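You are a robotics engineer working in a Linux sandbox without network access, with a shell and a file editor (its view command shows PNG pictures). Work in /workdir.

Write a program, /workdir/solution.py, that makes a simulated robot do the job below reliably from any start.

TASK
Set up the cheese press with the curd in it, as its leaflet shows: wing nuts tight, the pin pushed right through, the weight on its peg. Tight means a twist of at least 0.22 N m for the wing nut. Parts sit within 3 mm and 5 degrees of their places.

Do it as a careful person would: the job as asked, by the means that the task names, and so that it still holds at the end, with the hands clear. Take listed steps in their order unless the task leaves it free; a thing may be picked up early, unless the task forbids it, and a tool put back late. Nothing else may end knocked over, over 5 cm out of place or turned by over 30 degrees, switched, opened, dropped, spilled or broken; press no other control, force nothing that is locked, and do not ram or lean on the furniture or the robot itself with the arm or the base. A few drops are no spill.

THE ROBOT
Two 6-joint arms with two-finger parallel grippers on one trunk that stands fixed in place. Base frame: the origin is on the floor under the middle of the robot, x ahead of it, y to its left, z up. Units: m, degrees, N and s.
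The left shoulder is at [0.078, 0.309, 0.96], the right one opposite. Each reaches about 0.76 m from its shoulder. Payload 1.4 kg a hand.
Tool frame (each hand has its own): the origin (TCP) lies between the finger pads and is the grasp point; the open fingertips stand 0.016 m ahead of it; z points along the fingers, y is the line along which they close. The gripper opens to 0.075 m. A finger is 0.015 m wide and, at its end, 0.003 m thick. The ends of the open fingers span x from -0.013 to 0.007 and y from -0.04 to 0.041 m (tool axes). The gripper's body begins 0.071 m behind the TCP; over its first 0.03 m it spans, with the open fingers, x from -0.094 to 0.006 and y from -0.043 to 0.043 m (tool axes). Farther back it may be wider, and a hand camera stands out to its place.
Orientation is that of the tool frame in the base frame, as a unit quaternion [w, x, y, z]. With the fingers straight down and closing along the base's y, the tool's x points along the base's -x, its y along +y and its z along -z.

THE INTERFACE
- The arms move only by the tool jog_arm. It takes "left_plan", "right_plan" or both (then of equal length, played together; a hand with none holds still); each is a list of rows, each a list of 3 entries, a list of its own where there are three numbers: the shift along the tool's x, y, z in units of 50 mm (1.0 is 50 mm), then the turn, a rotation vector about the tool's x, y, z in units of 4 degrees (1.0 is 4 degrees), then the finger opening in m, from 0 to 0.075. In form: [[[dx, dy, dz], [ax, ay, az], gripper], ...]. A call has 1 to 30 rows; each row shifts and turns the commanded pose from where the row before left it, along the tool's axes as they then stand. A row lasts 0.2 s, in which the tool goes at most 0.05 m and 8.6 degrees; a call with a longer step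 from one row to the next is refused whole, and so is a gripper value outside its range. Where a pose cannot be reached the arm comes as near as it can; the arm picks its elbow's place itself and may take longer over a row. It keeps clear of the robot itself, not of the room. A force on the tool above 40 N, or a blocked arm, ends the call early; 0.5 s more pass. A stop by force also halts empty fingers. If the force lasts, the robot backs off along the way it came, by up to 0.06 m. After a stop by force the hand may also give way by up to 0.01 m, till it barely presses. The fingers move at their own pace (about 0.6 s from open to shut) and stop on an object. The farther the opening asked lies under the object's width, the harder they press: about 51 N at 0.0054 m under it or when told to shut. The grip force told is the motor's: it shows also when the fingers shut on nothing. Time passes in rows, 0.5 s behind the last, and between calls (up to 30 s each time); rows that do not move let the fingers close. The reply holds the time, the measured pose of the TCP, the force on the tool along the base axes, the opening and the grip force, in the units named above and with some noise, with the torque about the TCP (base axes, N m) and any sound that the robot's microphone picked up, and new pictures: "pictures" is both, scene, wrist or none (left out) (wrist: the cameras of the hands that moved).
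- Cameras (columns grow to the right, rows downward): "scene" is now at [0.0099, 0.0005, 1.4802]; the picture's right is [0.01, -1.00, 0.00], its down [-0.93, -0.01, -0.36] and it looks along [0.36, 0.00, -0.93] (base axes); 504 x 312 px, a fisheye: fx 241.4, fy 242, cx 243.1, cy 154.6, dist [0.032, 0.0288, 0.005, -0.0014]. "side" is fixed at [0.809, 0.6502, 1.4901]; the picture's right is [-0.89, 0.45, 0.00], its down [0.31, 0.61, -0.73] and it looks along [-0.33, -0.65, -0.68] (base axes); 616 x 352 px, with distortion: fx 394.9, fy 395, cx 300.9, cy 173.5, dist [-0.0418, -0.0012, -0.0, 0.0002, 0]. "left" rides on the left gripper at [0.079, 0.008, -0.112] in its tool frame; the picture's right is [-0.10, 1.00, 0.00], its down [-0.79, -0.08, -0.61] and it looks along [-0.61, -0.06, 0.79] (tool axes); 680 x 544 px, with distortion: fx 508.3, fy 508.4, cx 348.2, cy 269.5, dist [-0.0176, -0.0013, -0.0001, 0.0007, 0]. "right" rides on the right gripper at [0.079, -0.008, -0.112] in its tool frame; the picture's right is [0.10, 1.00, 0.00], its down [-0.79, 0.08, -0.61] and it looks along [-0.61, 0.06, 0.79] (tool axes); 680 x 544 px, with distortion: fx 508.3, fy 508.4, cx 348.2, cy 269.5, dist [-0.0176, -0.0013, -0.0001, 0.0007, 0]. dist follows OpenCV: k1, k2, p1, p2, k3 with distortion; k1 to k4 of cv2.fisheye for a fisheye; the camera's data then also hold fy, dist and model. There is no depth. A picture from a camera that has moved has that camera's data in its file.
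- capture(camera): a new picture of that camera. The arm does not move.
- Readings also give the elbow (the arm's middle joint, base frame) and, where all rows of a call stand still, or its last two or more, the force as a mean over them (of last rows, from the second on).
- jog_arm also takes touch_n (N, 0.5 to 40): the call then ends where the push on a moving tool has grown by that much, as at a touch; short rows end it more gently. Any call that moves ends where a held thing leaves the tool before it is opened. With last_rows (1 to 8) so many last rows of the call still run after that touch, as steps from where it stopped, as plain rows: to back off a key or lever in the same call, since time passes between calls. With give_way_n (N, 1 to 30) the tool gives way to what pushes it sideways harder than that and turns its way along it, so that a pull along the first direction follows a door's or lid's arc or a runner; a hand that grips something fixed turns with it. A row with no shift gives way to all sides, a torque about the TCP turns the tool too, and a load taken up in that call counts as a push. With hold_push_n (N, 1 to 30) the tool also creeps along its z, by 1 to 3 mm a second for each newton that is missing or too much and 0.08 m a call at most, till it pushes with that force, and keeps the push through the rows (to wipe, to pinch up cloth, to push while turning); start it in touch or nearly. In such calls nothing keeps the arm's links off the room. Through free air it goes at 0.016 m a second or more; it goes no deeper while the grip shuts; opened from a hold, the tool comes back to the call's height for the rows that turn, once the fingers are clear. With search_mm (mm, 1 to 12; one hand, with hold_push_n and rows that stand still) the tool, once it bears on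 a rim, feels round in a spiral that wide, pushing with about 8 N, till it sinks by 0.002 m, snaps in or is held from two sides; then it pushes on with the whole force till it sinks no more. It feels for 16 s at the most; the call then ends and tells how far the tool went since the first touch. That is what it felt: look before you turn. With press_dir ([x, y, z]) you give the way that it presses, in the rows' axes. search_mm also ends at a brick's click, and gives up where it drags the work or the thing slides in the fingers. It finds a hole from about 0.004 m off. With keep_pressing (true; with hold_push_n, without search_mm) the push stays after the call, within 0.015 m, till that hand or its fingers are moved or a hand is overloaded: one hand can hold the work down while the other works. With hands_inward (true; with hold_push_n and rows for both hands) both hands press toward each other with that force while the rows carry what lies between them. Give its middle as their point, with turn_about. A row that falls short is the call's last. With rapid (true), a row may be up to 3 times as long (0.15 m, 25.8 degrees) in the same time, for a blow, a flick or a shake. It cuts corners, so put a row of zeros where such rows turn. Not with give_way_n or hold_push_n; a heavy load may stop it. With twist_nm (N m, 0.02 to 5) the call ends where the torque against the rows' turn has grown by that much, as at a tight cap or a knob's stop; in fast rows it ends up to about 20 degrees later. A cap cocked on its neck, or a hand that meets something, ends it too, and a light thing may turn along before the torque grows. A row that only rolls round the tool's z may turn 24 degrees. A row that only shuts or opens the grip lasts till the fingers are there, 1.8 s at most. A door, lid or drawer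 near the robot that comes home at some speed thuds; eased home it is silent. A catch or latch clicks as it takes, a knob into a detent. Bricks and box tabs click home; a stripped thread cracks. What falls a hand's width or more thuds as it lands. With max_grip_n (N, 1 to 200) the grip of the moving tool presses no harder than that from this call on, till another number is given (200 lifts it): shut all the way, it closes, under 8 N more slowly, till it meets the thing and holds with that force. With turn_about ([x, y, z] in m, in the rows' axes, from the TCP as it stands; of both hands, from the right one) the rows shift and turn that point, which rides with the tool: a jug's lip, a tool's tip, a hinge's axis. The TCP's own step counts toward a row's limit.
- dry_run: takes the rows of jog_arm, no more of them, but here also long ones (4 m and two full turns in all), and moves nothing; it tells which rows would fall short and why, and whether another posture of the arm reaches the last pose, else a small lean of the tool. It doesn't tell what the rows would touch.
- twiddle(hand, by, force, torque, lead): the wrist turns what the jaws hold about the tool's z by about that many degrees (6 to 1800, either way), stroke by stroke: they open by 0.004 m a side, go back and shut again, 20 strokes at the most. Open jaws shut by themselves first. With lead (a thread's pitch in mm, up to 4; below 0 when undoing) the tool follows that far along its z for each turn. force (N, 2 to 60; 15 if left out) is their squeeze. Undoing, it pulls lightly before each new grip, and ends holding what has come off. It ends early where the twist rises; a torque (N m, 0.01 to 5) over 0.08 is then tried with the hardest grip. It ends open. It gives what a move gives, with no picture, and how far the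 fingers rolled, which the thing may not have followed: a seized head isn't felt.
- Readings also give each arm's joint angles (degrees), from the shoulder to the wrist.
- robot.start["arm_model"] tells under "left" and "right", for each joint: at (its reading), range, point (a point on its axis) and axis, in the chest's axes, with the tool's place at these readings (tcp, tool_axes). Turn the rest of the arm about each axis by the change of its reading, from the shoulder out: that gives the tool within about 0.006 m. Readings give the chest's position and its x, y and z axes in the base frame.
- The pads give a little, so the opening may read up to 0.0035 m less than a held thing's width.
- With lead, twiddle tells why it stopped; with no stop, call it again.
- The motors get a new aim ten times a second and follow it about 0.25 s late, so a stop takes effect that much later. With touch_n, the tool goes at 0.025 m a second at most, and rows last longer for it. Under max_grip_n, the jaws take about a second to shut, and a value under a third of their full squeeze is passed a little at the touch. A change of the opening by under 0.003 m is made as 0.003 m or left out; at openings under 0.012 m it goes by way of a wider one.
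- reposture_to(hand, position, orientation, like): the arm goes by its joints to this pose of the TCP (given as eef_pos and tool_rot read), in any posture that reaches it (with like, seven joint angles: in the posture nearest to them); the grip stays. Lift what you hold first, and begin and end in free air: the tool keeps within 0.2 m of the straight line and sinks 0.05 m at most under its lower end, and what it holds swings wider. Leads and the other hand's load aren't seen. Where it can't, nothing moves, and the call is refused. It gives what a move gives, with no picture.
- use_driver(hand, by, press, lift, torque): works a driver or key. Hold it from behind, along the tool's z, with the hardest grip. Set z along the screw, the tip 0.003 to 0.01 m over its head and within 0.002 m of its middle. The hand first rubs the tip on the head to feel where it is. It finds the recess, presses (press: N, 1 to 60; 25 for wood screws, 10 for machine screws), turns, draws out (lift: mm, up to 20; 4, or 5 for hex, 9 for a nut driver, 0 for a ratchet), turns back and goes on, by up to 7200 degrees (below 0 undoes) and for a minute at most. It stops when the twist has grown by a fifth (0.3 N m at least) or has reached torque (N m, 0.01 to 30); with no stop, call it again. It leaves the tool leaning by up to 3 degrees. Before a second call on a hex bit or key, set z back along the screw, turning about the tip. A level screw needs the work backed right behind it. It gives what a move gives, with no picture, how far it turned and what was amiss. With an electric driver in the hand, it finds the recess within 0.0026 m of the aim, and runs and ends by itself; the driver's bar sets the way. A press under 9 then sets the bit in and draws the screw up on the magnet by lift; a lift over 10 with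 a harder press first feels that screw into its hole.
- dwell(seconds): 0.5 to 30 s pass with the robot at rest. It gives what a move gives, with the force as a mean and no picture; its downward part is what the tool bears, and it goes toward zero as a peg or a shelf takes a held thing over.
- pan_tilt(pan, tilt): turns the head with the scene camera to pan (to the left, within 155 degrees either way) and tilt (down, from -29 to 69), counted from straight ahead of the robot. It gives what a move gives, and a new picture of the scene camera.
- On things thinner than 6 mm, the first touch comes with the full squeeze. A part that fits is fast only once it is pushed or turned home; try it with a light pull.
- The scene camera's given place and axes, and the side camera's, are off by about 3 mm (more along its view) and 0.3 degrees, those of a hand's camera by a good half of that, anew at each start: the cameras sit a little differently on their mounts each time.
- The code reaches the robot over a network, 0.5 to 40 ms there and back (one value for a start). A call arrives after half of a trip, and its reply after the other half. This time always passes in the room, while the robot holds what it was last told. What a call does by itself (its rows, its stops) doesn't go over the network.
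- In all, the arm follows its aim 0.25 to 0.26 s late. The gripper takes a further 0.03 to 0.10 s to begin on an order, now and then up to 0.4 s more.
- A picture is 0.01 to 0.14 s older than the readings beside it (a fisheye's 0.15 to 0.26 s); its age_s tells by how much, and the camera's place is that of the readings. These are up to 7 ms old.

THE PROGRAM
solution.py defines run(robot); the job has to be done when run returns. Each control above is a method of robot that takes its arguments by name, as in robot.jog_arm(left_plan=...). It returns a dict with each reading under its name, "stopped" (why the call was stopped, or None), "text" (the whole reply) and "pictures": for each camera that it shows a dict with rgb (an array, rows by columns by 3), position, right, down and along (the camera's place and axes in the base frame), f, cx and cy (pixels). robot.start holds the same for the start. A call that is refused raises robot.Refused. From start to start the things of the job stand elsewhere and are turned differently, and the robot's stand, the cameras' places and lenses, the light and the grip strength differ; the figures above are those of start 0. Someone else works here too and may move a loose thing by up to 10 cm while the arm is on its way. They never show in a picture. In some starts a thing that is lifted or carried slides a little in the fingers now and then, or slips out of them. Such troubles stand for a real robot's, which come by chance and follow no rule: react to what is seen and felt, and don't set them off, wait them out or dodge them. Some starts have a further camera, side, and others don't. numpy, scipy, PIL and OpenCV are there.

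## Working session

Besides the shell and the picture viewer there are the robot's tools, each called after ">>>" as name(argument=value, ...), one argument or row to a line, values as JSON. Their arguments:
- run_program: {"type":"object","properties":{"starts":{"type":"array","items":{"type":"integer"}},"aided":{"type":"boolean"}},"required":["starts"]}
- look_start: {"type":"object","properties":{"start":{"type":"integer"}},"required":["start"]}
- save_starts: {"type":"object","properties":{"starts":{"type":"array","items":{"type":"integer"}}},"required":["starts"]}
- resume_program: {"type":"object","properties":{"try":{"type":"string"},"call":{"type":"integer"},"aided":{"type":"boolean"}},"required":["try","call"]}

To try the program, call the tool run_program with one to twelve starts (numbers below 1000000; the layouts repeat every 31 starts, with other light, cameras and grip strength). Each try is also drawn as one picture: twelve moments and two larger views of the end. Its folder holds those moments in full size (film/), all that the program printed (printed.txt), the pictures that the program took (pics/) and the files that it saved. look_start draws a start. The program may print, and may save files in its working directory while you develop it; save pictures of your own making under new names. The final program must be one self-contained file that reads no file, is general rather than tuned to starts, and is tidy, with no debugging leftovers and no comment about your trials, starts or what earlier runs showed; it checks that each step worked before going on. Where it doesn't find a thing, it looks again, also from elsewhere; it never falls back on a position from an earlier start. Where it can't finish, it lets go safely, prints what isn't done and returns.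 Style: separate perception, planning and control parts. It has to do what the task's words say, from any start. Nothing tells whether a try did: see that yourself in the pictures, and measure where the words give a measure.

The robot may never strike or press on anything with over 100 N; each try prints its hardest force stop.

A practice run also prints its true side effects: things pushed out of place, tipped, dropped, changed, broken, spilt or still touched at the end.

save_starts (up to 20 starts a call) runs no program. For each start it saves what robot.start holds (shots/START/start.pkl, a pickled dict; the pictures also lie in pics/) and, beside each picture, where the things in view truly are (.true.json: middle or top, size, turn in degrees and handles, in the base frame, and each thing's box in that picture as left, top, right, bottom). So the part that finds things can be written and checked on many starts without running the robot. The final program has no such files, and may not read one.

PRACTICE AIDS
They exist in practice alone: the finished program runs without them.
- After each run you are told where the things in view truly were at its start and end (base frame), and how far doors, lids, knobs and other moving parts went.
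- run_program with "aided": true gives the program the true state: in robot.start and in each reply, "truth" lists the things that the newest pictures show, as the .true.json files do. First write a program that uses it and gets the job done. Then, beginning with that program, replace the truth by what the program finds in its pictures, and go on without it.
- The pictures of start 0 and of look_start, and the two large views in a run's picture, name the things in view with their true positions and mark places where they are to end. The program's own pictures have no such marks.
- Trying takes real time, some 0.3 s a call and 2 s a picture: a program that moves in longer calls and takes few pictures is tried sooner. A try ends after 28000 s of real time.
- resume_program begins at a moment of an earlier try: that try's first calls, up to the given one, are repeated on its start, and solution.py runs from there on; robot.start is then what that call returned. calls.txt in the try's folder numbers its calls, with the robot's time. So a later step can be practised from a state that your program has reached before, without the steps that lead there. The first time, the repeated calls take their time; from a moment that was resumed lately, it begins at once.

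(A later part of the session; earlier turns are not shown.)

```bash
cd /workdir && cat src/52_moves.py
```

```text
class Pinch:
    """A way to take a part, in millimetres: where, along which line the fingers close, how wide it
    is there, and how far the fingertips pass that place. The hand may come from any side of that
    line, up to a lean from the part's z, or only at one pitch. A skewed pinch comes turned about the
    part's length, and rolls the part more or less straight."""

    def __init__(self, point, closing, width, bite, cost=0, margin=9, skew=0, exact=True, lean=180, pitch=None):
        self.point, self.width, self.cost, self.exact = np.array(point) * MM, width * MM, cost, exact
        self.opening = min(WIDE_OPEN, (width + 2 * margin) * MM)
        self.closing = unit(closing)
        first = unit(np.cross(closing, X if abs(closing[2]) else Z))
        ways = rotation(self.closing * np.arange(0, 360, 7.5)[:, None] * DEG) @ first
        ways, self.skew = ways[angle_between(ways, -Z) < (lean + 1) * DEG], abs(skew)
        axes = np.array([np.c_[np.cross(y, z), y, z] for y in both(self.closing) for z in ways])
        axes = axes[np.isclose(axes[:, 2, 0], -np.sin(pitch * DEG))] if pitch else axes
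        self.holds = pose_of(axes, self.point + axes[..., 2] * (bite * MM - FINGERTIP))
        self.takes = turn(X * skew * DEG, self.point) @ self.holds

    @functools.cache
    def clear_of(self, shape):
        """Which of the takes bring the open hand round the part without touching it."""
        probes = hand_probes(self.opening)
        gaps = [shape.distance(carry(self.takes, probes - Z * back)).min(axis=1) for back in np.linspace(0, BACK, 4)]
        return np.flatnonzero(np.min(gaps, axis=0) > 2 * MM)


def skewed(point, closing, width, bite, cost=3, margin=9, skews=(-38, -20, 20, 38)):
    return [Pinch(point, closing, width, bite, cost + abs(skew) / 10, margin, skew, False) for skew in skews]


def peg_pinches(cost):
    return [Pinch((LEVER_PEG, 0, 31), rotation(Z * yaw * DEG) @ X, 8, bite, cost + abs(yaw) / 40 + extra, exact=False, lean=lean)
            for yaw in (0, -30, 30, -60, 60, 90) for bite, extra, lean in ((6, 0, 90), (3, 0.5, 30), (0.5, 1, 60), (-1.5, 2, 45))]


def edge_pinches(x):
    """Skewed across a lever that lies on its side; the higher fingertip passes its edge by the overlap."""
    return [Pinch((x, 0, 11), Z, 22, overlap + 13 * np.sin((abs(skew) - 32.5) * DEG),
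                  9 - overlap + abs(skew) / 10 + abs(x) / 40, 3.5 + abs(skew) / 14, skew, False)
            for skew in (-36, -24, -13, 13, 24, 36) for overlap in (5.5, 2.7)]


PINCHES = {
    "base": [Pinch((0, 0, z), Y, 8, 13, z / 12, 12) for z in (60, 80, 95, 110)],
    "dish": [Pinch((0, 48.7, 13), Y, 3, 6, margin=6), Pinch((0, 48.5, 15), Y, 3, 4, 1.5, 7),
             *skewed((0, 48.7, 14), Y, 3, 5, 3, 8, (-15, -25, -35))],
    "mould": [Pinch((0, 0, 38), Y, 67, 10), Pinch((31.7, 0, 44), X, 4, 8, 4)],
    "curd": [Pinch((0, 0, 32), Y, 54, 5, cost, lean=45, pitch=pitch) for pitch, cost in ((30, 0), (45, 3), (15, 5))]
    + [Pinch((0, 0, z), Y, 54, 8, cost, exact=False) for z, cost in ((28, 0), (20, 4))],
    "follower": [Pinch((0, 0, 21), Y, 28, 6), Pinch((0, 0, 7), Y, 58, 4, 4, 7, exact=False)],
    "pillar": [Pinch((0, 0, 72), Y, 26, 9), Pinch((0, 0, 55), Y, 26, 8, 1, 6), Pinch((0, 0, 82), Y, 26, 5, 2, 6)],
    "bridge": [Pinch((x, 0, 10), Y, 38, 6, abs(x + 5) / 30) for x in (-45, -5, 25, -70, 65)]
    + [Pinch((PIVOT[0], 0, 48), Y, 31, 10, 1), Pinch((10, 0, 8), Z, 16, 8, 2, exact=False)]
    + [Pinch((PIVOT[0], y, 48), X, 22, 8, 2) for y in both(11.5)],
    "nut": [Pinch((0, 0, 7), rotation(Z * yaw * DEG) @ Y, 17, 4.5, abs(yaw) / 20) for yaw in (0, -25, 25)]
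    + [Pinch((0, 0, 13), X, 37, 5, 4, exact=False), Pinch((0, 0, 5.5), Z, 11, 3.5, 3, 6, exact=False),
       *[Pinch((x, 0, 8), Y, 17, 3, 2.5 + abs(x), 5, exact=not x) for x in (0, 3)],
       Pinch((16, 0, 14), Y, 3.4, 3, 5, 6, exact=False)],
    "plunger": [Pinch((0, 0, 51), Y, 22, 6.5), Pinch((0, 0, 51), Y, 22, 4.5, 1.5, 5),
                Pinch((0, 0, 28), Y, 14, 4, 3, 6, exact=False)],
    "lever": [Pinch((x, 0, 13), Y, 14, 8, abs(x - 10) / 40) for x in (-30, 10, 50, 80)]
    + [Pinch((x, 0, 11), Z, 22, 4.5, 2 + abs(x) / 40, exact=False) for x in (0, -40, 40, -90, 75)]
    + [Pinch((x, 0, 13), Y, 14, 8, 4, exact=False) for x in (-70, -100)]
    + [Pinch((x, 0, 20), Y, 14, 4, 4 + abs(x) / 100, 6, exact=False) for x in (-100, -60, 0, 70)]
    + peg_pinches(4)
    + [Pinch((LEVER_PEG, 0, 32), rotation(Z * yaw * DEG) @ X, 8, 2.5, 5, 6, exact=False, lean=90) for yaw in range(-30, 31, 15)]
    + [pinch for x in (0, -80, 75) for pinch in skewed((x, 0, 14), Y, 14, 5, 3 + abs(x) / 40) + edge_pinches(x)],
    "pin": [Pinch((0, 0, 12), Y, 16, 5.5), Pinch((0, 0, 12), X, 18.6, 5.5, 0.5), Pinch((0, 0, 12), X, 18.6, 4, 2, 5),
            Pinch((0, 0, -9.5), Z, 55, 3, 4, 7, exact=False)]
    + [Pinch((0, 0, z), X, 6, bite, 7 - bite, 7, exact=False) for z, bite in ((-14, 4), (-29, 4), (-32, 2))],
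    "weight": [Pinch((0, 0, 16), Y, 44, 9), Pinch((0, 0, 16), Y, 44, 8, 1.5, 5)],
}
NUT_PINCHES = [Pinch((0, 0, 7), Y, 17, 4.5), Pinch((0, 0, 13), X, 37, 5, 1), Pinch((0, 0, 8.5), Y, 17, 3, 2),
               *[Pinch((0, 0, 7), rotation(Z * yaw * DEG) @ Y, 17, 4.5, 3) for yaw in both(25)]]
RAKE = Pinch((0, 0, 0), Y, 0, 0, margin=1)
CURD_TOUCH = Pinch((0, 0, 40), Y, 0, -6, margin=7, lean=30)
LEVELLING_PINCHES = peg_pinches(0) + [Pinch((x, 0, 13), Y, 14, 7, 1.5) for x in (55, 78)]
SQUEEZE = {"base": 20, "mould": 13, "curd": 4.8, "lever": 40, "pin": 18, "weight": 45}
BURDEN = {"weight": 3.2, "curd": 0.9, "dish": 1, "bridge": 1, "mould": 0.6, "lever": 0.5}
STAGE_RESTS = {"pillar": [-Z, X], "plunger": [X - 0.08 * Z]}
EARLY_STAGE_RESTS = {"lever": [-Z, Y, -Y], "nut": [-Z, Y]}
ON_EDGE = {"nut": [shift(Z * 4 * MM) @ turn(X * 35 * DEG, -Y * 8.45 * MM)],
           "lever": [turn(X * side * 18 * DEG, -Y * side * 7 * MM) for side in (1, -1)]}
BACK = 0.045
FIRM_TWIST = 0.27
LAST_TURN = PITCH * MM
PIN_PUSH = 2.6
AT_LEVER, IN_LEVER, IN_SPAN, IN_CHEEK, THROUGH = np.array([29.5, 25, 20, 12.5, 1.5]) * MM
STANDING = spread_of([6, 6, 0.3], [0.25, 0.25, 4])
SEATED = spread_of([0.9, 0.9, 0.3], [0.15, 0.15, 0.35])
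ON_THREAD = spread_of([0.3, 0.3, 1], [0.5, 0.5, 12])
IN_FORK = spread_of([2, 1, 0.15], [0.3, 0.05, 1])
ROLLED = spread_of([1.6, 0.7, 1.6], [0.6, 1.5, 0.6])
PINNED = spread_of([0.3, 0.6, 0.3], [0.5, 0.8, 1.5])


class Seat:
    """Where a part belongs on another, in millimetres.

    The part comes from the way and is this deep in its fit when it sits; one stroke takes it in by its
    entry. A snug fit is felt for with a push, in newtons. The foci are what has to meet the fit, and the
    slack tells how little it matters if they are off. A drop is a height from which the part may be let go.
    Left to itself, the part makes the turn of its tipping, and may stick at any of the lifts. With a cant,
    it comes in rolled about its length, one edge first.
    """

    def __init__(self, kind, host, place, depth, entry=0.7, push=0, foci=((0, 0, 0),), way=Z, drops=(0,), slack=1,
                 spread=SEATED, tipping=np.eye(4), lifts=(0,), cant=0):
        self.kind, self.host, self.way, self.depth, self.entry = kind, host, way, depth * MM, entry * MM
        self.push, self.slack, self.spread, self.tipping, self.cant = push, slack, spread, tipping, cant
        self.pose = pose_of(rotation(align(Z, way)), np.array(place) * MM)
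        self.foci, self.drops = np.array(foci) * MM, np.array(drops) * MM
        self.turns = symmetries("dish" if kind in ROUND + ("nut", "pin") else kind)
        self.guesses = shift(np.outer(lifts, way) * MM) @ tipping @ self.pose
        if len(lifts) > 1:
            self.guesses = (self.guesses[:, None] @ self.turns[:24 // len(symmetries(kind))]).reshape(-1, 4, 4)
        self.thing, self.tried = None, False

    def lift(self):
        """How far the part in this seat still has to go."""
        return (self.thing.local() - self.pose)[:3, 3] @ self.way


def seats():
    """The leaflet's steps in their order."""
    bridge, nut, lever = BRIDGE_TOP - 16, BRIDGE_TOP + THREAD, np.subtract(PIVOT, LEVER_HOLE)
    return [Seat("dish", "base", (PRESS_AXIS, 0, DECK), 7, 7.5),
            Seat("mould", "dish", (0, 0, 4), 4, 4.5),
            Seat("curd", "mould", (0, 0, 3), 49, 27, drops=(22, 26, 30), spread=spread_of([2, 2, 0.5], 0.5)),
            Seat("follower", "mould", (0, 0, 43), 9, 9.5),
            *[Seat("pillar", "base", (x, 0, DECK), ROD_TOP - DECK, push=2.5) for x in RODS],
            Seat("bridge", "base", (PRESS_AXIS, 0, bridge), ROD_TOP - bridge, push=2.5,
                 foci=grid(both(ROD_SPAN), [0], [0])),
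            *[Seat("nut", "base", (x, 0, nut), ROD_TOP - nut, push=2.5, spread=ON_THREAD, lifts=-np.arange(THREAD + 1))
              for x in RODS],
            Seat("plunger", "bridge", (0, 0, -19), 35, push=2.5),
            Seat("lever", "bridge", (lever[0], 0, lever[1]), 22, 4, 1, foci=[(LEVER_HOLE[0], 0, 0)], slack=(1.5, 1, 1),
                 spread=IN_FORK, tipping=turn(Y * 2.75 * DEG, (0.009, 0, 0.039)), cant=9 * DEG),
            Seat("pin", "bridge", (PIVOT[0], -15.5, PIVOT[1]), 37, 7, foci=[(0, 0, -37)], way=-Y,
                 spread=spread_of([0.3, 1.5, 0.3], [0.5, 15, 0.5]), lifts=np.arange(0, 34, 1.5)),
            Seat("weight", "lever", (LEVER_PEG, 0, 22), 16, push=1.5)]


def seat_of(kind):
    return next(seat for seat in seats() if seat.kind == kind)


def tool_costs(space, stations, gap):
    """How awkward each run of tool poses is; infinite where it is out of reach or blocked.

    The first two poses of a run are checked for room, with the fingers this far apart. The hand's body sways
    more than the fingertips do, and needs more of it.
    """
    costs = np.full(stations.shape[:-3], np.inf)
    index = np.nonzero(stations[..., 0, 2, 2] < 0.15)
    joints = space.chain.solve(stations[index])
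    spare = space.chain.spare(joints).min(axis=1)
    radius = norm((stations[index][:, 0, :3, 3] - space.chain.foot)[:, :2])
    keep = (spare > 3 * DEG) & (radius > 0.2) & (np.abs(joints[:, 0, 0]) < 85 * DEG)
    index, joints, spare = tuple(i[keep] for i in index), joints[keep], spare[keep]
    probes = hand_probes(gap)
    shares = np.interp(probes[:, 2], [-0.06, -0.01], [0.4, 1])
    room = space.room(joints[:, 0], probes, shares)
    room[room > GRAZE] = np.minimum(room[room > GRAZE], space.room(joints[room > GRAZE, 1], probes, shares))
    tilt = angle_between(stations[index][:, 0, :3, 2], -Z)
    costs[index] = (np.interp(spare / DEG, [3, 10, 25], [4, 1, 0]) + (tilt / (50 * DEG)) ** 2
                    + np.interp(joints[..., 2].min(axis=1) / DEG, [27, 40, 52], [4, 2, 0])
                    + ((joints[:, 0, 4] - 90 * DEG) / (45 * DEG)) ** 2 + (joints[:, 0, 5] / (140 * DEG)) ** 2
                    + np.interp(room, [GRAZE, 0.003, 0.007, 0.015], [20, 5, 2, 0], left=np.inf))
    return costs


def pick_costs(space, poses, takes, opening):
    """A table by take and by pose of the part; a take like one that has failed costs more."""
    tools = poses @ takes[:, None]
    costs = tool_costs(space, np.stack([tools, tools @ shift(-Z * BACK), shift(Z * BACK) @ tools], axis=2), opening)
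    for failed in space.scene.failed_takes:
        costs += 3 * (norm((tools - failed)[..., :3, 3]) < 0.015) * (norm(norm((tools - failed)[..., :3, :3])) < 0.5)
    return costs


def place_costs(space, goals, holds, width, stroke):
    """A table by hold and by goal; the part comes in over the stroke."""
    tools = goals @ holds[:, None]
    stations = np.stack([tools, shift(stroke) @ tools, tools @ shift(-Z * 0.035)], axis=2)
    return tool_costs(space, stations, min(WIDE_OPEN, width + 0.01))


class Goal:
    """The poses in which a part may be put down, what each costs, and the stroke that leads there."""

    def __init__(self, poses, stroke, costs=0, exact=False):
        self.poses, self.stroke, self.costs, self.exact = poses, stroke, costs, exact

    def table(self, space, holds, width):
        return place_costs(space, self.poses, holds, width, self.stroke) + self.costs


def takes_round(scene, postures, part, pinches, hands=HANDS):
    """The takes with which a hand gets round a part of the press, the best first."""
    takes, turns = [], symmetries(part.kind)
    for hand, pinch in itertools.product(hands, pinches):
        tools = pinch.takes[pinch.clear_of(part.shape)]
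        costs = pick_costs(Space(scene, hand, postures, [part], scene.press()), part.pose() @ turns, tools, pinch.opening)
        takes += [Take(pinch.cost + costs[row, column], hand, pinch, tools[row], turns[column])
                  for row, column in np.argwhere(costs < np.inf)]
    return sorted(takes, key=lambda take: take.cost)


def squeezing(lift):
    """The pinch with one finger on the pin's head and one behind the fork, clear of where the tip comes out."""
    width = 49 + lift / MM
    return Pinch((PIVOT[0], 15.5 - width / 2, PIVOT[1]), Y, width, -4.5, margin=7, skew=4, lean=60)


class Levelling:
    """The takes with which a hand can hold the lever while the other one pushes the pin."""

    def __init__(self, scene, postures, hand):
        lever, = scene.all("lever")
        self.chain, self.pusher = (scene.limbs[side].chain for side in (hand, other_than(hand)))
        self.takes = takes_round(scene, postures, lever, LEVELLING_PINCHES, [hand])
        self.joints = self.chain.solve(lever.pose() @ np.reshape([take.take for take in self.takes], (-1, 4, 4)))

    def table(self, pushing):
        """Costs by posture of the arm that pushes and by take."""
        apart = self.pusher.apart(pushing, self.chain, self.joints)
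        return [take.cost for take in self.takes] + np.interp(apart, [0.035, 0.045, 0.08], [100, 4, 0])

    def best(self, pushing):
        if not self.takes:
            raise Trouble("no hand can hold the lever")
        return self.takes[np.argmin(self.table(pushing[None])[0])]


class PinGoal(Goal):
    """There has to be room to twist the pin, and for the other hand to hold the lever."""

    def __init__(self, *args, **options):
        super().__init__(*args, **options)
        self.levellings = {}

    def table(self, space, holds, width):
        costs, helper = super().table(space, holds, width), other_than(space.limb.hand)
        costs = np.max([np.roll(costs, turns, axis=1) for turns in (-1, 0, 1)], axis=0)
        if helper not in self.levellings:
            self.levellings[helper] = Levelling(space.scene, space.postures, helper)
        rows, columns = np.nonzero(costs < np.inf)
        pushing = space.chain.solve(shift(self.stroke / 2) @ self.poses[columns] @ holds[rows])
        costs[rows, columns] += self.levellings[helper].table(pushing).min(axis=1, initial=100) / 2
        return costs


def goal_of(seat, host_pose):
    way = spin(host_pose, seat.way)
    poses = shift(way * seat.drops[:, None])[:, None] @ host_pose @ seat.pose @ seat.turns
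    return (PinGoal if seat.kind == "pin" else Goal)(poses.reshape(-1, 4, 4), way * (seat.depth + 0.015 - seat.drops[0]),
< truncated lines 260-387 >
...for take in best]):
                row, column = divmod(np.argmin(costs[:, i]), len(self.turns))
                best[i] = Take(costs[:, i].min(), hand, pinch, pinch.takes[rows[row]], self.turns[column])
        return best

    def lies_free(self, space, pose, ground, ease):
        """Whether the part has a free and level place; with an ease under 1 it may be tight, or jut over an edge."""
        scene, points = self.scene, carry(pose, SHAPES[self.kind].sparse)
        rim, foot = ((outline[:, None, :2] + grid(*[both(0.012)] * 2)).reshape(-1, 2)
                     for outline in (points, ease * points + (1 - ease) * points.mean(axis=0)))
        return (min(foot[:, 0].min() - scene.table.near, scene.table.left - foot[:, 1].max()) > 0.03
                and scene.ground(foot).min() == scene.ground(rim).max() == ground
                and space.distance(np.maximum(points, [-1, -1, TABLE_TOP + 0.03])).min() > 0.029 * ease)

    def places(self, count):
        """Places that a hand near the part reaches; the other hand reaches many of them too."""
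        scene, feet = self.scene, np.array([self.scene.limbs[hand].chain.foot for hand in HANDS])
        cells = scene.cells(0.006)
        radii, heights = norm(cells - feet[:, None, :2]), scene.ground(cells)
        near = (np.equal(HANDS, self.thing.parent) if self.thing.parent in HANDS
                else norm((feet - self.thing.middle())[:, :2]) < 0.76)
        odds = ((radii.min(axis=0) > 0.27) & (radii.min(axis=0) < 0.58) & np.any(radii[near] < 0.66, axis=0)
                & (heights < TABLE_TOP + 0.02)) * np.where(radii.max(axis=0) < 0.64, 5, 1)
        return scene.rng.choice(np.c_[cells, heights], count, p=odds / odds.sum())

    def stages(self, count, downs=None):
        """Poses in which the part may be put down, and what it costs that some of them are tight."""
        rests = [resting(self.kind, down) for down in downs or STAGE_RESTS.get(self.kind, RESTS[self.kind][:1])]
        space = Space(self.scene, "left", self.postures, [self.thing, *self.scene.all("board")])
        rng, poses, eases = self.scene.rng, [], []
        for place in self.places(4000):
            pose = shift(place) @ turn(Z * rng.uniform(0, 2 * np.pi)) @ rests[rng.integers(len(rests))]
            free = functools.partial(self.lies_free, space, pose, place[2])
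            ease = max(itertools.takewhile(free, (0.45, 0.7, 1)), default=0)
            if ease == 1 or ease and eases.count(ease) < count / 2:
                poses.append(pose)
                eases.append(ease)
            if eases.count(1) == count:
                break
        if not poses:
            raise Trouble(f"there is no room to put the {self.kind} down")
        return np.array(poses), 16 * (1 - np.array(eases, float))

    def staging(self, onward=None):
        """The goal of putting the part down: anywhere, or where it can be taken on to a further goal.

        Some parts may also be let go on an edge, from where they drop upright.
        """
        if onward and not onward.exact:
            poses, costs = self.stages(60, EARLY_STAGE_RESTS.get(self.kind))
        else:
            poses, costs = self.stages(400 if onward and self.kind not in ROUND else 60)
        costs += [take.cost + 3 for take in self.takes(poses, onward)] if onward else 0
        best, turns = np.argsort(costs)[:45 if self.kind in ROUND else 150], self.turns[::2 if self.kind in ROUND else 1]
        poses, costs = (poses[best, None] @ turns).reshape(-1, 4, 4), np.repeat(costs[best], len(turns))
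        upright, leans = poses[:, 2, 2] > 0.9, ON_EDGE.get(self.kind, [])
        return Goal(np.vstack([poses] + [poses[upright] @ lean for lean in leans]), Z * 0.03,
                    np.r_[costs, np.tile(costs[upright] + 3, len(leans))])

    def as_held(self):
        """The goal of lowering the part to the table without turning it upright."""
        poses, costs = self.stages(200, [-self.thing.pose(self.postures)[2, :3]])
        return Goal(poses, Z * 0.03, costs)

    def plan(self, goal):
        """The first take, and the goal to which it goes: the given one, or a stage on the way there."""
        plans = []
        for good_enough in (11, 40, np.inf):
            with contextlib.suppress(Trouble):
                goal = self.staging(goal) if plans else goal
                plans.append((self.takes(self.thing.pose()[None], goal)[0], goal))
            if min(take.cost for take, _ in plans) < good_enough:
                break
        return min(plans, key=lambda plan: plan[0].cost)


class Raking:
    """Shut fingers press on the far edge of a part that lies far off, and draw it nearer."""

    AXES = tool_axes(0, np.arange(20, 70, 5)[:, None] * DEG) @ rotation(Z * np.arange(-90, 91, 30)[:, None] * DEG)
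    TIP = np.array([0.002, 0, FINGERTIP])
    HOVER, PULL = 0.008, 0.08

    def __init__(self, scene, postures, thing):
        self.hand = min(HANDS, key=lambda hand: norm(scene.limbs[hand].chain.foot - thing.middle()))
        self.thing, self.foot = thing, scene.limbs[self.hand].chain.foot
        self.space, self.others = (Space(scene, self.hand, postures, without, scene.things) for without in ([], [thing]))
        self.points = carry(thing.pose(), thing.shape.points)

    def inward(self, point):
        return (self.foot - point) * [1, 1, 0]

    def better_than(self, take):
        """Whether the part is far off, and hard to take or has got away from the fingers there."""
        middle, reach = self.thing.middle(), self.thing.shape.reach + 0.02
        failures = sum(norm(tool[:3, 3] - middle) < reach for tool in self.space.scene.failed_takes)
        return take.cost + 25 * failures > np.interp(norm(self.inward(middle)), [0.5, 0.67], [140, 70], left=np.inf)

    def edges(self):
        """Places just behind the part's upper far edge, spread along its length."""
        spans = np.ptp(self.thing.shape.bounds, axis=0)
        length = spin(self.thing.pose(), np.diag(spans)[np.argmax(spans)])
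        for place in self.points.mean(axis=0) + np.outer([-0.35, 0, 0.35], length):
            inward = unit(self.inward(place))
            aside = np.abs((self.points - place) @ np.cross(Z, inward))
            section = self.points[aside < aside.min() + 0.004]
            yield section[np.argmax(section @ (Z - 0.4 * inward))] - 0.003 * inward

    def best(self):
        """The take that leaves the fingers just above the part, and the pull from there."""
        options = []
        for edge in self.edges():
            pull = unit(self.inward(edge)) * self.PULL
            axes = rotation(align(X, -unit(pull))) @ self.AXES.reshape(-1, 3, 3)
            tools = pose_of(axes, edge + Z * self.HOVER - axes @ self.TIP)
            way = np.r_[edge[:2], self.points[:, 2].min() + 0.005] + np.linspace(0.3 * pull, 1.3 * pull, 8)
            costs = 60 * np.logical_or.accumulate(self.others.distance(way) < 0).mean() + 100 * norm(self.inward(edge))
            costs += np.maximum(*(tool_costs(self.space, np.stack([tools, other, shift(-0.2 * pull) @ tools], axis=1), RAKE.opening)
                                  for other in (tools @ shift(-Z * BACK), shift(pull) @ tools)))
            options.append((Take(costs.min(), self.hand, RAKE, inverse(self.thing.pose()) @ tools[np.argmin(costs)]), pull))
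        take, pull = min(options, key=lambda option: option[0].cost)
        if take.cost == np.inf:
            raise Trouble(f"the {self.thing.kind} is out of reach")
        return take, pull


def thread_left(nut):
    return nut.local()[2, 3] - BRIDGE_TOP * MM


def by_tips(take):
    """Whether a nut is taken by the tips of its wings."""
    return take.pinch.width > 0.03


class Turning:
    """Strokes that screw a nut down, from what each hold costs at each yaw of the nut on the base."""

    STEP, STEPS = 10 * DEG, 36

    def __init__(self, scene, postures, seat):
        down = scene.all("base")[0].pose() @ seat.pose @ shift(-Z * THREAD * MM)
        poses, self.takes = down @ turn(-Z * self.STEP * np.arange(self.STEPS)[:, None]), []
        for hand, pinch in itertools.product(HANDS, NUT_PINCHES):
            holds = pinch.holds[(pinch.holds[:, 2, 2] < -0.45) & (pinch.holds[:, :3, 1] @ pinch.closing > 0)]
            tools = poses @ holds[:, None]
            costs = tool_costs(Space(scene, hand, postures, [seat.thing], scene.press()),
                               np.stack([tools, tools @ shift(-Z * (BACK + 0.015))], axis=2), pinch.opening)
            self.takes += [Take(row + pinch.cost, hand, pinch, hold) for row, hold in zip(costs, holds)]

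    def take(self, nut):
        """The take that begins the next stroke, and the angle from there to the stroke's end.

        The tips of the wings will do while the nut runs freely, but they slip from the fingers as it gets tight.
        """
        options = []
        for take, flip in itertools.product(self.takes, symmetries("nut")):
            first, past = divmod(-np.arctan2(*(nut.local() @ flip)[1::-1, 0]), self.STEP)
            worst = np.maximum.accumulate(np.roll(take.cost, -int(first))[:self.STEPS // 2 + 2])[2:]
            worst = worst + 300 * (by_tips(take) and thread_left(nut) < LAST_TURN)
            angles = self.STEP * (2 + np.arange(len(worst))) - past
            best = np.argmin((worst + 8) / angles)
            options.append((Take((worst[best] + 8) / angles[best], take.hand, take.pinch, take.take, flip), angles[best]))
        take, angle = min(options, key=lambda option: option[0].cost)
        if take.cost == np.inf:
            raise Trouble("no hand can turn the nut")
        return take, angle


def levelled(pose):
    """The nearest pose that stands flat on the table."""
    return pose_of(rotation(Z * np.arctan2(pose[1, 0], pose[0, 0])), [*pose[:2, 3], TABLE_TOP])


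def rod_tops(base):
    return carry(base, np.array([(x, 0, ROD_TOP) for x in RODS]) * MM)


class Drag:
    """Pulls at a rod that bring the base to where the hands can work on it."""

    GYRATION = 0.13
    PIN_AND_PEG = np.array([(-71, -60, 0), (129, 0, 0)]) * MM

    def __init__(self, scene, base):
        self.scene, self.base = scene, base
        rim = base.shape.edges[:, 0]
        self.rim = thinned(rim[np.isclose(rim[:, 2], 4 * MM)], 0.015) + Z * 0.002
        self.arms = np.array([limb.chain.foot[:2] for limb in scene.limbs.values()])

    def costs(self, poses):
        """How poorly the base stands at each pose: rods, pin or peg far from their arms, a foot at the table's edge,
        or small parts so near that the press would be in the way of taking them."""
        rods = norm(rod_tops(poses)[..., None, :2] - self.arms).min(axis=-1)
        pin, peg = np.moveaxis(carry(poses, self.PIN_AND_PEG)[..., :2], -2, 0)
        pusher = (pin[..., 1] < peg[..., 1]).astype(int)
        beyond = [*rods.T - 0.42, np.abs(norm(pin - self.arms[pusher]) - 0.425) - 0.12, norm(peg - self.arms[1 - pusher]) - 0.65]
        beyond += [0.8 * (0.07 - self.base.shape.solids[0].distance(carry(inverse(poses), thing.middle())))
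                   for thing in self.scene.loose() if thing.kind in ("nut", "plunger", "pin", "weight")]
        return (np.sum(np.maximum(beyond, 0) ** 2, axis=0) / 0.03 ** 2
                + (np.maximum(0.008 - self.footing(poses), 0) / 0.002) ** 2)

    def footing(self, poses):
        """How far the nearest foot is from the table's edge."""
        return carry(poses, FEET * MM)[..., 0].min(axis=-1) - self.scene.table.near

    def gaps(self, poses, things):
        points = carry(poses, self.rim)
        gaps = [t.shape.distance(carry(inverse(t.pose()), points + Z * up)) for t in things for up in (0, 0.014)]
        return np.min(gaps + [self.scene.room_distance(points + Z * 0.03)], axis=(0, -1))

    def pulls(self, pose, things):
        """For both rods and many directions: rod, shift and the base's pose after each step of the pull."""
        rods, angles = grid(np.array(RODS) * MM, np.arange(0, 360, 12) * DEG).T
        ways, poses = np.c_[np.cos(angles), np.sin(angles), 0 * rods], np.tile(pose, (len(rods), 1, 1))
        least, step, found = np.clip(self.gaps(pose, things) - 0.5 * MM, -0.003, 0.012), 0.01, []
        for count in range(1, 25):
            arms = np.cross(Z, poses[:, :3, 0] * rods[:, None])
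            swing = np.sum(arms * ways, axis=1) * step / (self.GYRATION ** 2 + rods ** 2)
            poses = shift(ways * step - arms * swing[:, None]) @ turn(Z * swing[:, None], poses[:, :3, 3]) @ poses
            free = (self.gaps(poses, things) > (least if count > 1 else least - 0.002)) & (self.footing(poses) > min(0.014, self.footing(pose)))
            rods, ways, poses = rods[free], ways[free], poses[free]
            found += [(rod, way * step * count, after) for rod, way, after in zip(rods, ways, poses) if count > 1]
            if not free.any():
                break
        return found

    def grasp(self, postures, rod, way, after):
        """The best take of a rod for a pull."""
        best, about, first = Take(np.inf), shift(X * rod) @ symmetries("dish"), self.base.pose()
        swings = turn(np.outer([0, 0.4, 0.8, 1.2], rotation_vector(after @ inverse(first))), carry(first, X * rod)) @ first
        for hand, pinch in itertools.product(HANDS, PINCHES["base"]):
            space = Space(self.scene, hand, postures, [], [self.base])
            costs = pinch.cost + pick_costs(space, first @ about, pinch.takes, pinch.opening)
            rows, columns = np.nonzero(costs < min(best.cost, 30))
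            takes, later = about[columns] @ pinch.takes[rows], []
            for share, swung in ((0.5, swings[:3]), (1, swings[2:])):
                space = Space(self.scene, hand, postures, [self.base], [self.base])
                space.bodies += [(self.base.shape, shift(way * share) @ pose, space.nearer) for pose in swung]
                later.append(pick_costs(space, (shift(way * share) @ first)[None], takes, pinch.opening)[:, 0])
            costs = costs[rows, columns] + np.maximum(*later)
            if costs.size and costs.min() < best.cost:
                best = Take(costs.min(), hand, pinch, takes[np.argmin(costs)])
        return best

    def plan(self, things):
        """Pulls worth making, the best first, looking one pull ahead."""
        now, pulls = self.costs(self.base.pose()), self.pulls(self.base.pose(), things)
        if now < 1 or not pulls:
            return []
        costs = self.costs(np.array([after for *_, after in pulls])) + [3 * norm(way) for _, way, _ in pulls]
        if costs.min() > 1.5:
            for i in {*np.argsort(costs)[:6], *self.scene.rng.permutation(len(pulls))[:14]}:
                ahead = [after for *_, after in self.pulls(pulls[i][2], things)] + [pulls[i][2]]
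                costs[i] = min(costs[i], self.costs(np.array(ahead)).min() + 1 + 0.02 * costs[i])
        return [pulls[i] for i in np.argsort(costs)[:30] if costs[i] < now - 0.5]
```

```bash
cd /workdir && sed -n 1,330p src/80_hands.py
```

```text
class Hands:
    """What the two hands can do with the things of a scene."""

    PARK = np.array([-22, 4, 98, 75, 90, 0]) * DEG

    def __init__(self, robot):
        self.rig, self.docking = Rig(robot), None
        self.arms = self.rig.arms
        self.scene = Scene({hand: arm.limb for hand, arm in self.arms.items()})

    def space(self, arm, **options):
        return Space(self.scene, arm.hand, self.rig.postures(), **options)

    def partner(self, arm):
        return self.arms[other_than(arm.hand)]

    def move(self, arm, joints, close=()):
        """Goes round what is in the way, at a distance if there is room for that."""
        probes, ends, detours = hand_probes(arm.opening or arm.gap, self.scene.held(arm.hand)), (arm.joints(), joints), []
        if stops := self.space(arm).route(*ends, probes, (0.028, 0.018)):
            return self.rig.travel(arm, stops)
        space = self.space(arm, close=[*close, *self.nearby(arm, probes)])
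        for _ in range(3):
            if stops := space.route(*ends, probes, detours=detours):
                return self.rig.travel(arm, stops)
            detours = [stop for end in ends for stop in space.detours(end, probes)]
        raise Trouble(f"the {arm.hand} arm finds no free way")

    def nearby(self, arm, probes):
        points = carry(arm.tool(), probes)
        return [thing for thing in self.scene.things if thing.parent not in HANDS
                and thing.shape.distance(carry(inverse(thing.pose()), points)).min() < 0.01]

    def park(self, *arms):
        for arm in arms or self.arms.values():
            if effort(arm.joints(), self.PARK) > 0.15:
                self.move(arm, self.PARK)

    def parked(self):
        """The postures of the arms when they are out of each other's way."""
        return {hand: Posture(arm.limb, self.PARK, 0, WIDE_OPEN) for hand, arm in self.arms.items()}

    # ---- Looking ----

    def look_round(self, count):
        """Pictures of the whole table from both hands, taken from above whatever may stand on it."""
        scene, views = self.scene, []
        cells = np.pad(scene.cells(0.03), ((0, 0), (0, 1)), constant_values=TABLE_TOP + 0.02)
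        middle = np.mean([board.middle()[1] for board in scene.all("board")])
        for hand, arm in self.arms.items():
            arm.opening = WIDE_OPEN
            own = cells[((cells[:, 1] - middle) * arm.limb.side > -0.12) & (cells[:, 0] < 0.77)]
            for joints in survey_postures(self.space(arm), self.rig.lenses[hand], own, arm.joints(), count, scene.rng):
                with contextlib.suppress(Trouble):
                    self.move(arm, joints)
                    views.append(self.rig.look(hand))
            self.park(arm)
        return views

    def watch(self, arm, points, eyes, distances, later=(), screens=()):
        """Takes the hand's camera to where it shows the points, across the way in which the eyes look."""
        probes = hand_probes(WIDE_OPEN)
        if self.space(arm).room(arm.joints()[None], probes)[0] < 0.02:
            self.park(arm)
        arm.opening, screens = WIDE_OPEN, [*screens, *self.partner(arm).posture.bodies()]
        for joints in viewpoints(self.space(arm, later=later), self.rig.lenses[arm.hand], points, screens, eyes,
                                 self.scene.rng, distances)[:10]:
            if self.space(arm).route(arm.joints(), joints, probes, [0.018]):
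                try:
                    self.move(arm, joints)
                    return True
                except Trouble:
                    self.park(arm)
        return False

    def looks(self, thing, radius):
        """Yields views of a thing and of this much room round it: from two sides, and then from three.

        The mould is not looked at from beside its wall, since that does not show which end is open.
        """
        middle, views = thing.middle(), []
        arm = min(self.arms.values(), key=lambda arm: (bool(self.scene.held(arm.hand)), norm(arm.chain.foot - middle)))
        self.park(self.partner(arm))
        points = np.vstack([carry(thing.pose(), at_most(thing.shape.sparse, 24)[0]),
                            middle + grid(*[both(radius / 2)] * 2, [0])])
        screens = [(t.shape, t.pose(self.rig.postures())) for t in self.scene.besides(thing) if t.kind != "board"]
        far = 0.2 + 0.6 * (radius + thing.shape.reach)
        eyes = 2 * list(middle + thing.pose()[:3, :2].T) if thing.kind == "mould" else []
        for count in range(3):
            if self.watch(arm, points, eyes, (far, far + 0.1), screens=screens):
                views.append(self.rig.look(arm.hand))
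                eyes.append(views[-1].pose()[:3, 3])
            if count and views:
                yield views

    def inspect(self, thing, radius):
        """Looks for a thing within a radius of where it was."""
        return any(self.scene.locate(thing, views, radius) > least
                   for views, least in zip(self.looks(thing, radius), (0.55, 0.4)))

    def examine(self, seat):
        """Looks whether a part that is not known to be elsewhere is in its seat.

        If it does not show, one that might be fast there is forgotten rather than pulled at.
        """
        scene = self.scene
        seat.thing = thing = Thing(seat.kind, seat.guesses[0], seat.spread)
        thing.assume(thing.guess, seat.spread, scene.all(seat.host)[0], seat.foci.mean(axis=0))
        if sum(other.kind == seat.kind for other in scene.besides(thing)) == COUNTS[seat.kind]:
            return False
        found = any(scene.discover(thing, seat.guesses, views)
                    for views in self.looks(thing.parent if seat.host == "lever" else thing, 0.04))
        if not found and seat.kind in ("nut", "pin"):
            scene.things = scene.besides(thing)
        return found

    # ---- Taking and letting go ----

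    def track(self, arm, thing):
        """Looks at a thing in front of the hand; False if it is no longer there."""
        views = [self.rig.look(arm.hand)]
        if thing.parent:
            self.scene.catch(*self.scene.all("base"), views, self.scene.press())
        return self.scene.catch(thing, views) > 0.33

    def reach_for(self, arm, thing, take):
        """Brings the open fingers round a thing; False if it is no longer where it was."""
        def tool():
            return thing.pose() @ take.take

        def miss(short):
            return norm(carry(arm.tool(), stroke.focus) - carry(stroke.before(tool(), short), stroke.focus))

        def there():
            return self.track(arm, thing) and (thing.parent or norm(thing.middle() - planned) < 0.016)

        if not self.scene.held(other_than(arm.hand)):
            self.park(self.partner(arm))
        arm.opening, planned = take.pinch.opening, thing.middle()
        self.move(arm, arm.reaching(tool() @ shift(-Z * BACK)), [thing])
        if not there():
            return False
        thing.recentre()
        stroke = Stroke(arm.chain, tool(), tool()[:3, 2], grid([0], both(arm.opening / 2), [FINGERTIP]), 0.028)
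        for allowed in np.linspace(2, 4, 8) * MM:
            self.rig.stroke(arm, stroke, tool(), stroke.length)
            if not there():
                return False
            if miss(stroke.length) < allowed + MM:
                near = allowed + max(take.pinch.width - 0.025, 0) / 20
                self.rig.stroke(arm, stroke, tool())
                if near < miss(0) < near + 0.003:
                    self.rig.settle(arm, tool())
                arrived = miss(0) < near
                if not self.track(arm, thing) or miss(0) < allowed + arrived * take.pinch.width / 15:
                    return True
                self.rig.glide(arm, stroke.before(tool(), BACK))
        raise Trouble(f"the fingers do not get round the {thing.kind}")

    def holds(self, arm):
        """Whether the hand's camera shows its part between the fingers."""
        thing = self.scene.held(arm.hand)
        return self.scene.catch(thing, [self.rig.look(arm.hand)], [thing]) > 0.25

    def seize(self, arm, thing, take):
        tool = arm.tool()
        self.rig.grip(arm, 0, SQUEEZE.get(thing.kind, 25))
        take.attach(thing, tool, arm.gap)

    def pick(self, thing, take):
        """Takes a thing and lifts it; False if it is no longer where it was."""
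        arm = self.arms[take.hand]
        self.scene.failed_takes.append(thing.pose() @ take.take)
        there = self.reach_for(arm, thing, take)
        if there:
            tool, lying = arm.tool(), thing.pose()
            self.seize(arm, thing, take)
            arm.burden = BURDEN.get(thing.kind, 0)
            self.rig.advance(arm, Z * BACK, 0.008)
            empty = arm.gap < take.pinch.width / 2 - 0.002
            if empty or not self.holds(arm) or carry(thing.local(), thing.pivot)[2] > 0.006:
                self.rig.glide(arm, shift(Z * 0.003) @ tool)
                thing.assume(lying, FREE)
                self.let_go(arm)
                raise Trouble(f"the {thing.kind} is not in the hand as it should be")
        self.scene.failed_takes.pop()
        return there

    def let_go(self, arm, in_air=False):
        """Eases the grip, opens the fingers a little and draws them back; what is to fall straight is let go at once."""
        width, arm.burden = arm.gap, 0
        if not in_air:
            self.rig.relax(arm)
        for spare in (0.003, 0.006, 0.009, 0.016) if width > 0.04 and not in_air else (0.016,):
            self.rig.grip(arm, min(WIDE_OPEN, width + spare))
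        self.rig.advance(arm, -0.035 * arm.tool()[:3, 2], 0.007)

    def put_down(self, arm, stage):
        thing = self.scene.held(arm.hand)
        costs = stage.table(self.space(arm, close=self.scene.press()), inverse(thing.local())[None], arm.gap)[0]
        if costs.min() == np.inf:
            raise Trouble(f"the {thing.kind} cannot be put down as it is held")
        pose = stage.poses[np.argmin(costs)]
        tool = shift(-Z * 0.002) @ pose @ inverse(thing.local())
        self.move(arm, arm.reaching(shift(Z * 0.032) @ tool), [thing])
        stroke = Stroke(arm.chain, tool, -Z, carry(thing.local(), thing.shape.middle)[None], 0.016)
        self.rig.stroke(arm, stroke, tool, stroke.length)
        self.scene.follow([self.rig.look(arm.hand)], [thing])
        self.rig.stroke(arm, stroke, shift(-Z * 0.002) @ pose @ inverse(thing.local()))
        thing.assume(pose, FREE)
        self.let_go(arm)

    def drag(self, base, take, way, after):
        """Pulls the base by a rod, unless it is no longer where it was."""
        arm = self.arms[take.hand]
        if not self.reach_for(arm, base, take):
            return
        self.rig.grip(arm, 0, SQUEEZE["base"])
        last = shift(way) @ arm.tool()
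        self.rig.haul(arm, arm.tool(), last, 5 * unit(way))
        base.assume(levelled(shift((arm.tool() - last)[:3, 3]) @ after), LEVEL)
        self.let_go(arm)

    def rake(self, thing, take, pull):
        """Draws a part nearer by its far edge, unless it is no longer where it was."""
        arm = self.arms[take.hand]
        if self.reach_for(arm, thing, take):
            tool = shift(-Z * (Raking.HOVER + 0.002)) @ arm.tool()
            self.rig.haul(arm, arm.tool(), tool, -2 * Z, 0.005)
            self.rig.haul(arm, tool, shift(pull) @ tool, -4.5 * Z, 0.005)
            self.rig.relax(arm)
            self.rig.advance(arm, Z * BACK)
            thing.assume(shift(pull / 2) @ thing.pose(), FREE)

    # ---- Fitting parts ----

    def dock(self, arm, seat):
        scene, seat.tried = self.scene, True
        self.docking = Docking(self.space(arm, close=scene.press()), scene.held(arm.hand), scene.all(seat.host)[0],
                               seat, arm.gap)
        return self.docking

    def present(self, arm, seat):
        """Brings the held part in front of its seat."""
        docking = self.dock(arm, seat)
        self.move(arm, arm.reaching(docking.tool(seat.depth + 0.02)), self.scene.press())
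        if not self.holds(arm):
            raise Trouble(f"the {docking.thing.kind} has slipped")
        self.rig.glide(arm, docking.tool(seat.depth + 0.015))
        self.attend(arm)
        self.cross_check(arm)

    def attend(self, arm, *earlier):
        """Brings the other hand's camera to where it sees the part meet its fit, but not as in the earlier views."""
        scene, docking, postures, watcher = self.scene, self.docking, self.rig.postures(), self.partner(arm)
        last = docking.tool(docking.drop)
        later = np.nan_to_num(arm.chain.solve(np.array([last, last @ shift(-Z * 0.035)])))
        screens = [(t.shape, t.pose(postures)) for t in scene.press() + [docking.thing]]
        eyes = [arm.limb.camera.pose(postures)[:3, 3]] + 2 * [view.pose()[:3, 3] for view in earlier]
        for last_try in (False, False, True):
            watching = self.watch(watcher, docking.sights(scene.press()), eyes, (0.22, 0.48), later, screens)
            docking.eyes = HANDS if watching else [arm.hand]
            with contextlib.suppress(() if last_try else Trouble):
                return self.measure(14)
            eyes.append(watcher.limb.camera.pose(self.rig.postures())[:3, 3])

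    def cross_check(self, arm):
        """Watches the part from a second side, since one camera cannot tell how far off it is."""
        watcher = self.partner(arm)
        if watcher.hand in self.docking.eyes:
            earlier = self.rig.look(watcher.hand)
            self.attend(arm, earlier)
            self.scene.triangulate(self.docking.thing, earlier, [self.rig.look(hand) for hand in self.docking.eyes])

    def measure(self, reach=8):
        """Looks how the held part stands to its seat."""
        scene, thing = self.scene, self.docking.thing
        views = [self.rig.look(hand) for hand in self.docking.eyes]
        things, doubts = scene.press() + [thing], scene.shifting(self.docking.host) + [thing]
        scene.follow(views, doubts, things, (reach, reach // 2))
        for doubted in doubts:
            if scene.catch(doubted, views, things) < (0.45 if doubted.kind == "base" else 0.22):
                raise Trouble(f"the {doubted.kind} is not where it should be")
        scene.follow(views, things, things, (3, 3))
        return self.docking.errors(self.rig.postures())

    def enter(self, arm):
        """Lines the part up in front of its fit and makes the stroke that brings it in.

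        A canted part lands to one side, and is slid across till its lower edge meets the wall of the fit.
        """
        def tool():
            return shift(docking.trim) @ docking.tool(max(seat.depth - seat.entry, docking.drop - 0.5 * MM))

        docking, seat = self.docking, self.docking.seat
        stroke = Stroke(arm.chain, tool(), -docking.way(), carry(docking.thing.local(), seat.foci), seat.entry + 0.011)
        self.rig.stroke(arm, stroke, tool(), seat.entry + 0.011)
        self.measure()
        for allowed in np.linspace(1, 1.8, 4) * MM + norm(docking.trim):
            self.rig.stroke(arm, stroke, tool(), seat.entry + 0.007)
            if self.measure()[1] < allowed:
                break
        side = docking.low_side()
        self.rig.stroke(arm, stroke, shift(-side * 0.003) @ tool())
        if seat.cant:
            self.rig.haul(arm, shift(-side * 0.003) @ tool(), shift(side * 0.004) @ tool(), 1.3 * side + seat.push * stroke.way, MM)
        elif seat.push:
            self.rig.scrub(arm, tool(), stroke.focus, stroke.way, seat.push)

    def sink(self, arm):
        """Works the part along its fit for as long as it goes, only a little at a time till it is surely in."""
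        docking, depth = self.docking, self.docking.seat.depth
        last, (lift, aside, _) = depth + 0.5 * MM, self.measure()
        while docking.drop + 0.0015 < lift < last - MM and aside < docking.leeway(lift, 0.003):
            bite, size = (0.06, 1) if lift < depth - 0.004 else (0.007, 0.8)
            self.rig.ease(arm, docking.tool(lift), docking.tool(max(docking.drop - 0.003, lift - bite)), 0.003, size)
            last, (lift, aside, _) = lift, self.measure()
        return lift, aside

    def insert(self, arm):
        """Brings the part in, as far as it is to go before it is let go."""
        depth, end = self.docking.seat.depth, self.docking.drop
        for count, allowed in enumerate(np.linspace(1.8, 3, 8) * MM):
            if count in (2, 5):
                self.cross_check(arm)
            self.enter(arm)
            lift, aside = self.sink(arm)
            if lift < end + np.clip((depth - end) / 5, 0.002, 0.006) and aside < self.docking.leeway(lift, allowed):
```

```bash
cd /workdir && sed -n 258,390p src/52_moves.py
```

```text
    poses = shift(way * seat.drops[:, None])[:, None] @ host_pose @ seat.pose @ seat.turns
    return (PinGoal if seat.kind == "pin" else Goal)(poses.reshape(-1, 4, 4), way * (seat.depth + 0.015 - seat.drops[0]),
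                                                     np.repeat(seat.drops / 0.008, len(seat.turns)), exact=True)


class Docking:
    """A held part on its way into its seat; its lift is how far it still has to go."""

    def __init__(self, space, thing, host, seat, width):
        self.thing, self.host, self.seat, self.trim = thing, host, seat, np.zeros(3)
        goal = goal_of(seat, host.pose())
        costs = goal.table(space, inverse(thing.local())[None], width)[0]
        if thing is seat.thing:
            costs += 100 * norm(rotation_vector(goal.poses @ inverse(thing.pose(space.postures))))
        if costs.min() == np.inf:
            raise Trouble(f"the {thing.kind} does not reach its place as it is held")
        drop, turned = divmod(np.argmin(costs), len(seat.turns))
        self.home, self.drop, self.eyes = seat.pose @ seat.turns[turned], seat.drops[drop], [thing.parent]
        upright = shift(self.way() * seat.depth) @ host.pose() @ self.home
        canted = upright @ turn(np.outer(both(seat.cant), X)) @ inverse(thing.local())
        self.cant = both(seat.cant)[np.argmax(space.chain.spare(space.chain.solve(canted)))]

    def way(self):
        """The direction out of the seat."""
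        return spin(self.host.pose(), self.seat.way)

    def pose(self, lift):
        roll = self.cant * np.clip(2 * lift / self.seat.depth - 0.6, 0, 1)
        return self.host.pose() @ shift(self.seat.way * lift) @ self.home @ turn(X * roll)

    def low_side(self):
        """The direction to the lower edge of a canted part."""
        return -np.sign(self.cant) * self.host.pose()[:3, 1]

    def tool(self, lift):
        return self.pose(lift) @ inverse(self.thing.local())

    def offsets(self, postures):
        """How far each focus is from its place: along the way, and to the side."""
        pose = inverse(self.host.pose()) @ self.thing.pose(postures)
        offsets = carry(pose, self.seat.foci) - carry(self.home, self.seat.foci)
        lifts = offsets @ self.seat.way
        return lifts, offsets - np.outer(lifts, self.seat.way)

    def errors(self, postures):
        """The part's lift, how far it is off to the side, and its tilt."""
        lifts, aside = self.offsets(postures)
        tilt = angle_between(self.thing.pose(postures)[:3, 2], self.pose(0)[:3, 2])
        return lifts.mean(), norm(aside / self.seat.slack).max(), tilt

    def leeway(self, lift, least):
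        """How far off to the side the part may be seen; deep in a snug fit it is in line even so."""
        snug = self.seat.push and self.seat.kind != "lever"
        return max(least, min(self.seat.depth - lift, 0.007)) if snug else least

    def missed(self, postures, rng):
        """The part has not gone in: the next stroke is aimed against the miss, and a little elsewhere."""
        miss = self.offsets(postures)[1].mean(axis=0).clip(-2 * MM, 2 * MM)
        self.trim = self.trim / 2 + spin(self.host.pose(), np.cross(self.seat.way, rng.normal(0, 0.3 * MM, 3)) - miss / 3)

    def settle(self, postures):
        """The part is let go: it stays about where it is held, but straight and, unless it is the pin, down on its seat."""
        lifts, aside = self.offsets(postures)
        off = self.seat.way * lifts.mean() if self.seat.kind == "pin" else np.clip(aside.mean(axis=0) / 2, -MM, MM)
        self.thing.assume(self.seat.tipping @ shift(off) @ self.home, self.seat.spread, self.host,
                          self.seat.foci.mean(axis=0))

    def sights(self, others):
        """Places just off the part and off the others, where they are about to meet; of a bare rod also its foot."""
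        def skin(bodies):
            return np.vstack([carry(pose, shape.skin[:, 0] + 0.003 * shape.skin[:, 1]) for shape, pose in bodies])

        part, press = [(self.thing.shape, self.pose(self.seat.depth))], [(t.shape, t.pose()) for t in others]
        found, foci = [], carry(self.pose(self.seat.depth), self.seat.foci)
        for points, facing in ((skin(part), press), (skin(press), part)):
            gaps = np.min([shape.distance(carry(inverse(pose), points)) for shape, pose in facing], axis=0)
            found.append(points[np.argsort(gaps + 0.3 * norm(points[:, None] - foci).min(axis=1))[:80:2]])
        if self.seat.kind == "pillar":
            found.append(carry(self.pose(0.003), grid(*[np.linspace(-0.03, 0.03, 6)] * 2, [0])))
        return np.vstack(found)


class Take:
    """A hand's pinch on a part: the tool's pose in the part's axes, and the part's turn that the pinch counts from."""

    def __init__(self, cost, hand=None, pinch=None, tool=np.eye(4), turned=np.eye(4)):
        self.cost, self.hand, self.pinch, self.take, self.turned = cost, hand, pinch, turned @ tool, turned

    def attach(self, thing, tool, gap):
        """The fingers have shut on the part: they centre it, turn it to their pads, and squash the curd."""
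        pose, pinch = inverse(tool) @ thing.pose() @ self.turned, self.pinch
        closing = spin(pose, pinch.closing)
        roll = align(closing, Y * np.sign(closing[1])) * (0.7 if pinch.skew else 1)
        pose = turn(roll, carry(pose, pinch.point)) @ pose
        pose = shift(-Y * carry(pose, pinch.point)[1]) @ pose
        droop = max(5 if pinch.width < 0.005 else 1.5, 1.5 + pinch.skew / 3)
        thing.assume(pose, spread_of([2.5, 1, 2.5], [droop, 5, 2]), self.hand, inverse(pose)[:3, 3])
        thing.shape = squashed_curd(gap) if thing.kind == "curd" else thing.shape


class Mover:
    """Chooses the hand and the pinch that bring a part to a goal, by way of the table if need be."""

    def __init__(self, scene, postures, thing):
        self.scene, self.postures, self.thing, self.kind = scene, postures, thing, thing.kind
        self.turns, self.placings = symmetries(thing.kind), {}

    def placing(self, hand, pinch, goal, rows):
        """For these holds of a pinch, the cost of the best way to the goal."""
        costs = self.placings.setdefault((hand, pinch, goal), np.full(len(pinch.holds), np.nan))
        new = rows[np.isnan(costs[rows])]
        if len(new):
            space = Space(self.scene, hand, self.postures, [self.thing], self.scene.press())
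            costs[new] = goal.table(space, pinch.holds[new], pinch.width).min(axis=1)
        return pinch.cost + costs[rows]

    def takes(self, poses, goal):
        """For each pose of the part, the best take that brings it to the goal."""
        best, turned = [Take(np.inf)] * len(poses), (poses[:, None] @ self.turns).reshape(-1, 4, 4)
        for pinch, hand in itertools.product(PINCHES[self.kind], HANDS):
            if pinch.cost >= max(take.cost for take in best) or goal.exact and not pinch.exact:
                continue
            rows = pinch.clear_of(SHAPES[self.kind])
            if goal.exact:
                rows = rows[self.placing(hand, pinch, goal, rows) < np.inf]
            space = Space(self.scene, hand, self.postures, [self.thing], self.scene.things)
            costs = pick_costs(space, turned, pinch.takes[rows], pinch.opening)
            rows, costs = (table[costs.min(axis=1) < np.inf] for table in (rows, costs))
            costs = (costs + self.placing(hand, pinch, goal, rows)[:, None]).reshape(-1, len(poses), len(self.turns))
            for i in np.flatnonzero(costs.min(axis=(0, 2), initial=np.inf) < [take.cost for take in best]):
                row, column = divmod(np.argmin(costs[:, i]), len(self.turns))
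                best[i] = Take(costs[:, i].min(), hand, pinch, pinch.takes[rows[row]], self.turns[column])
        return best
```

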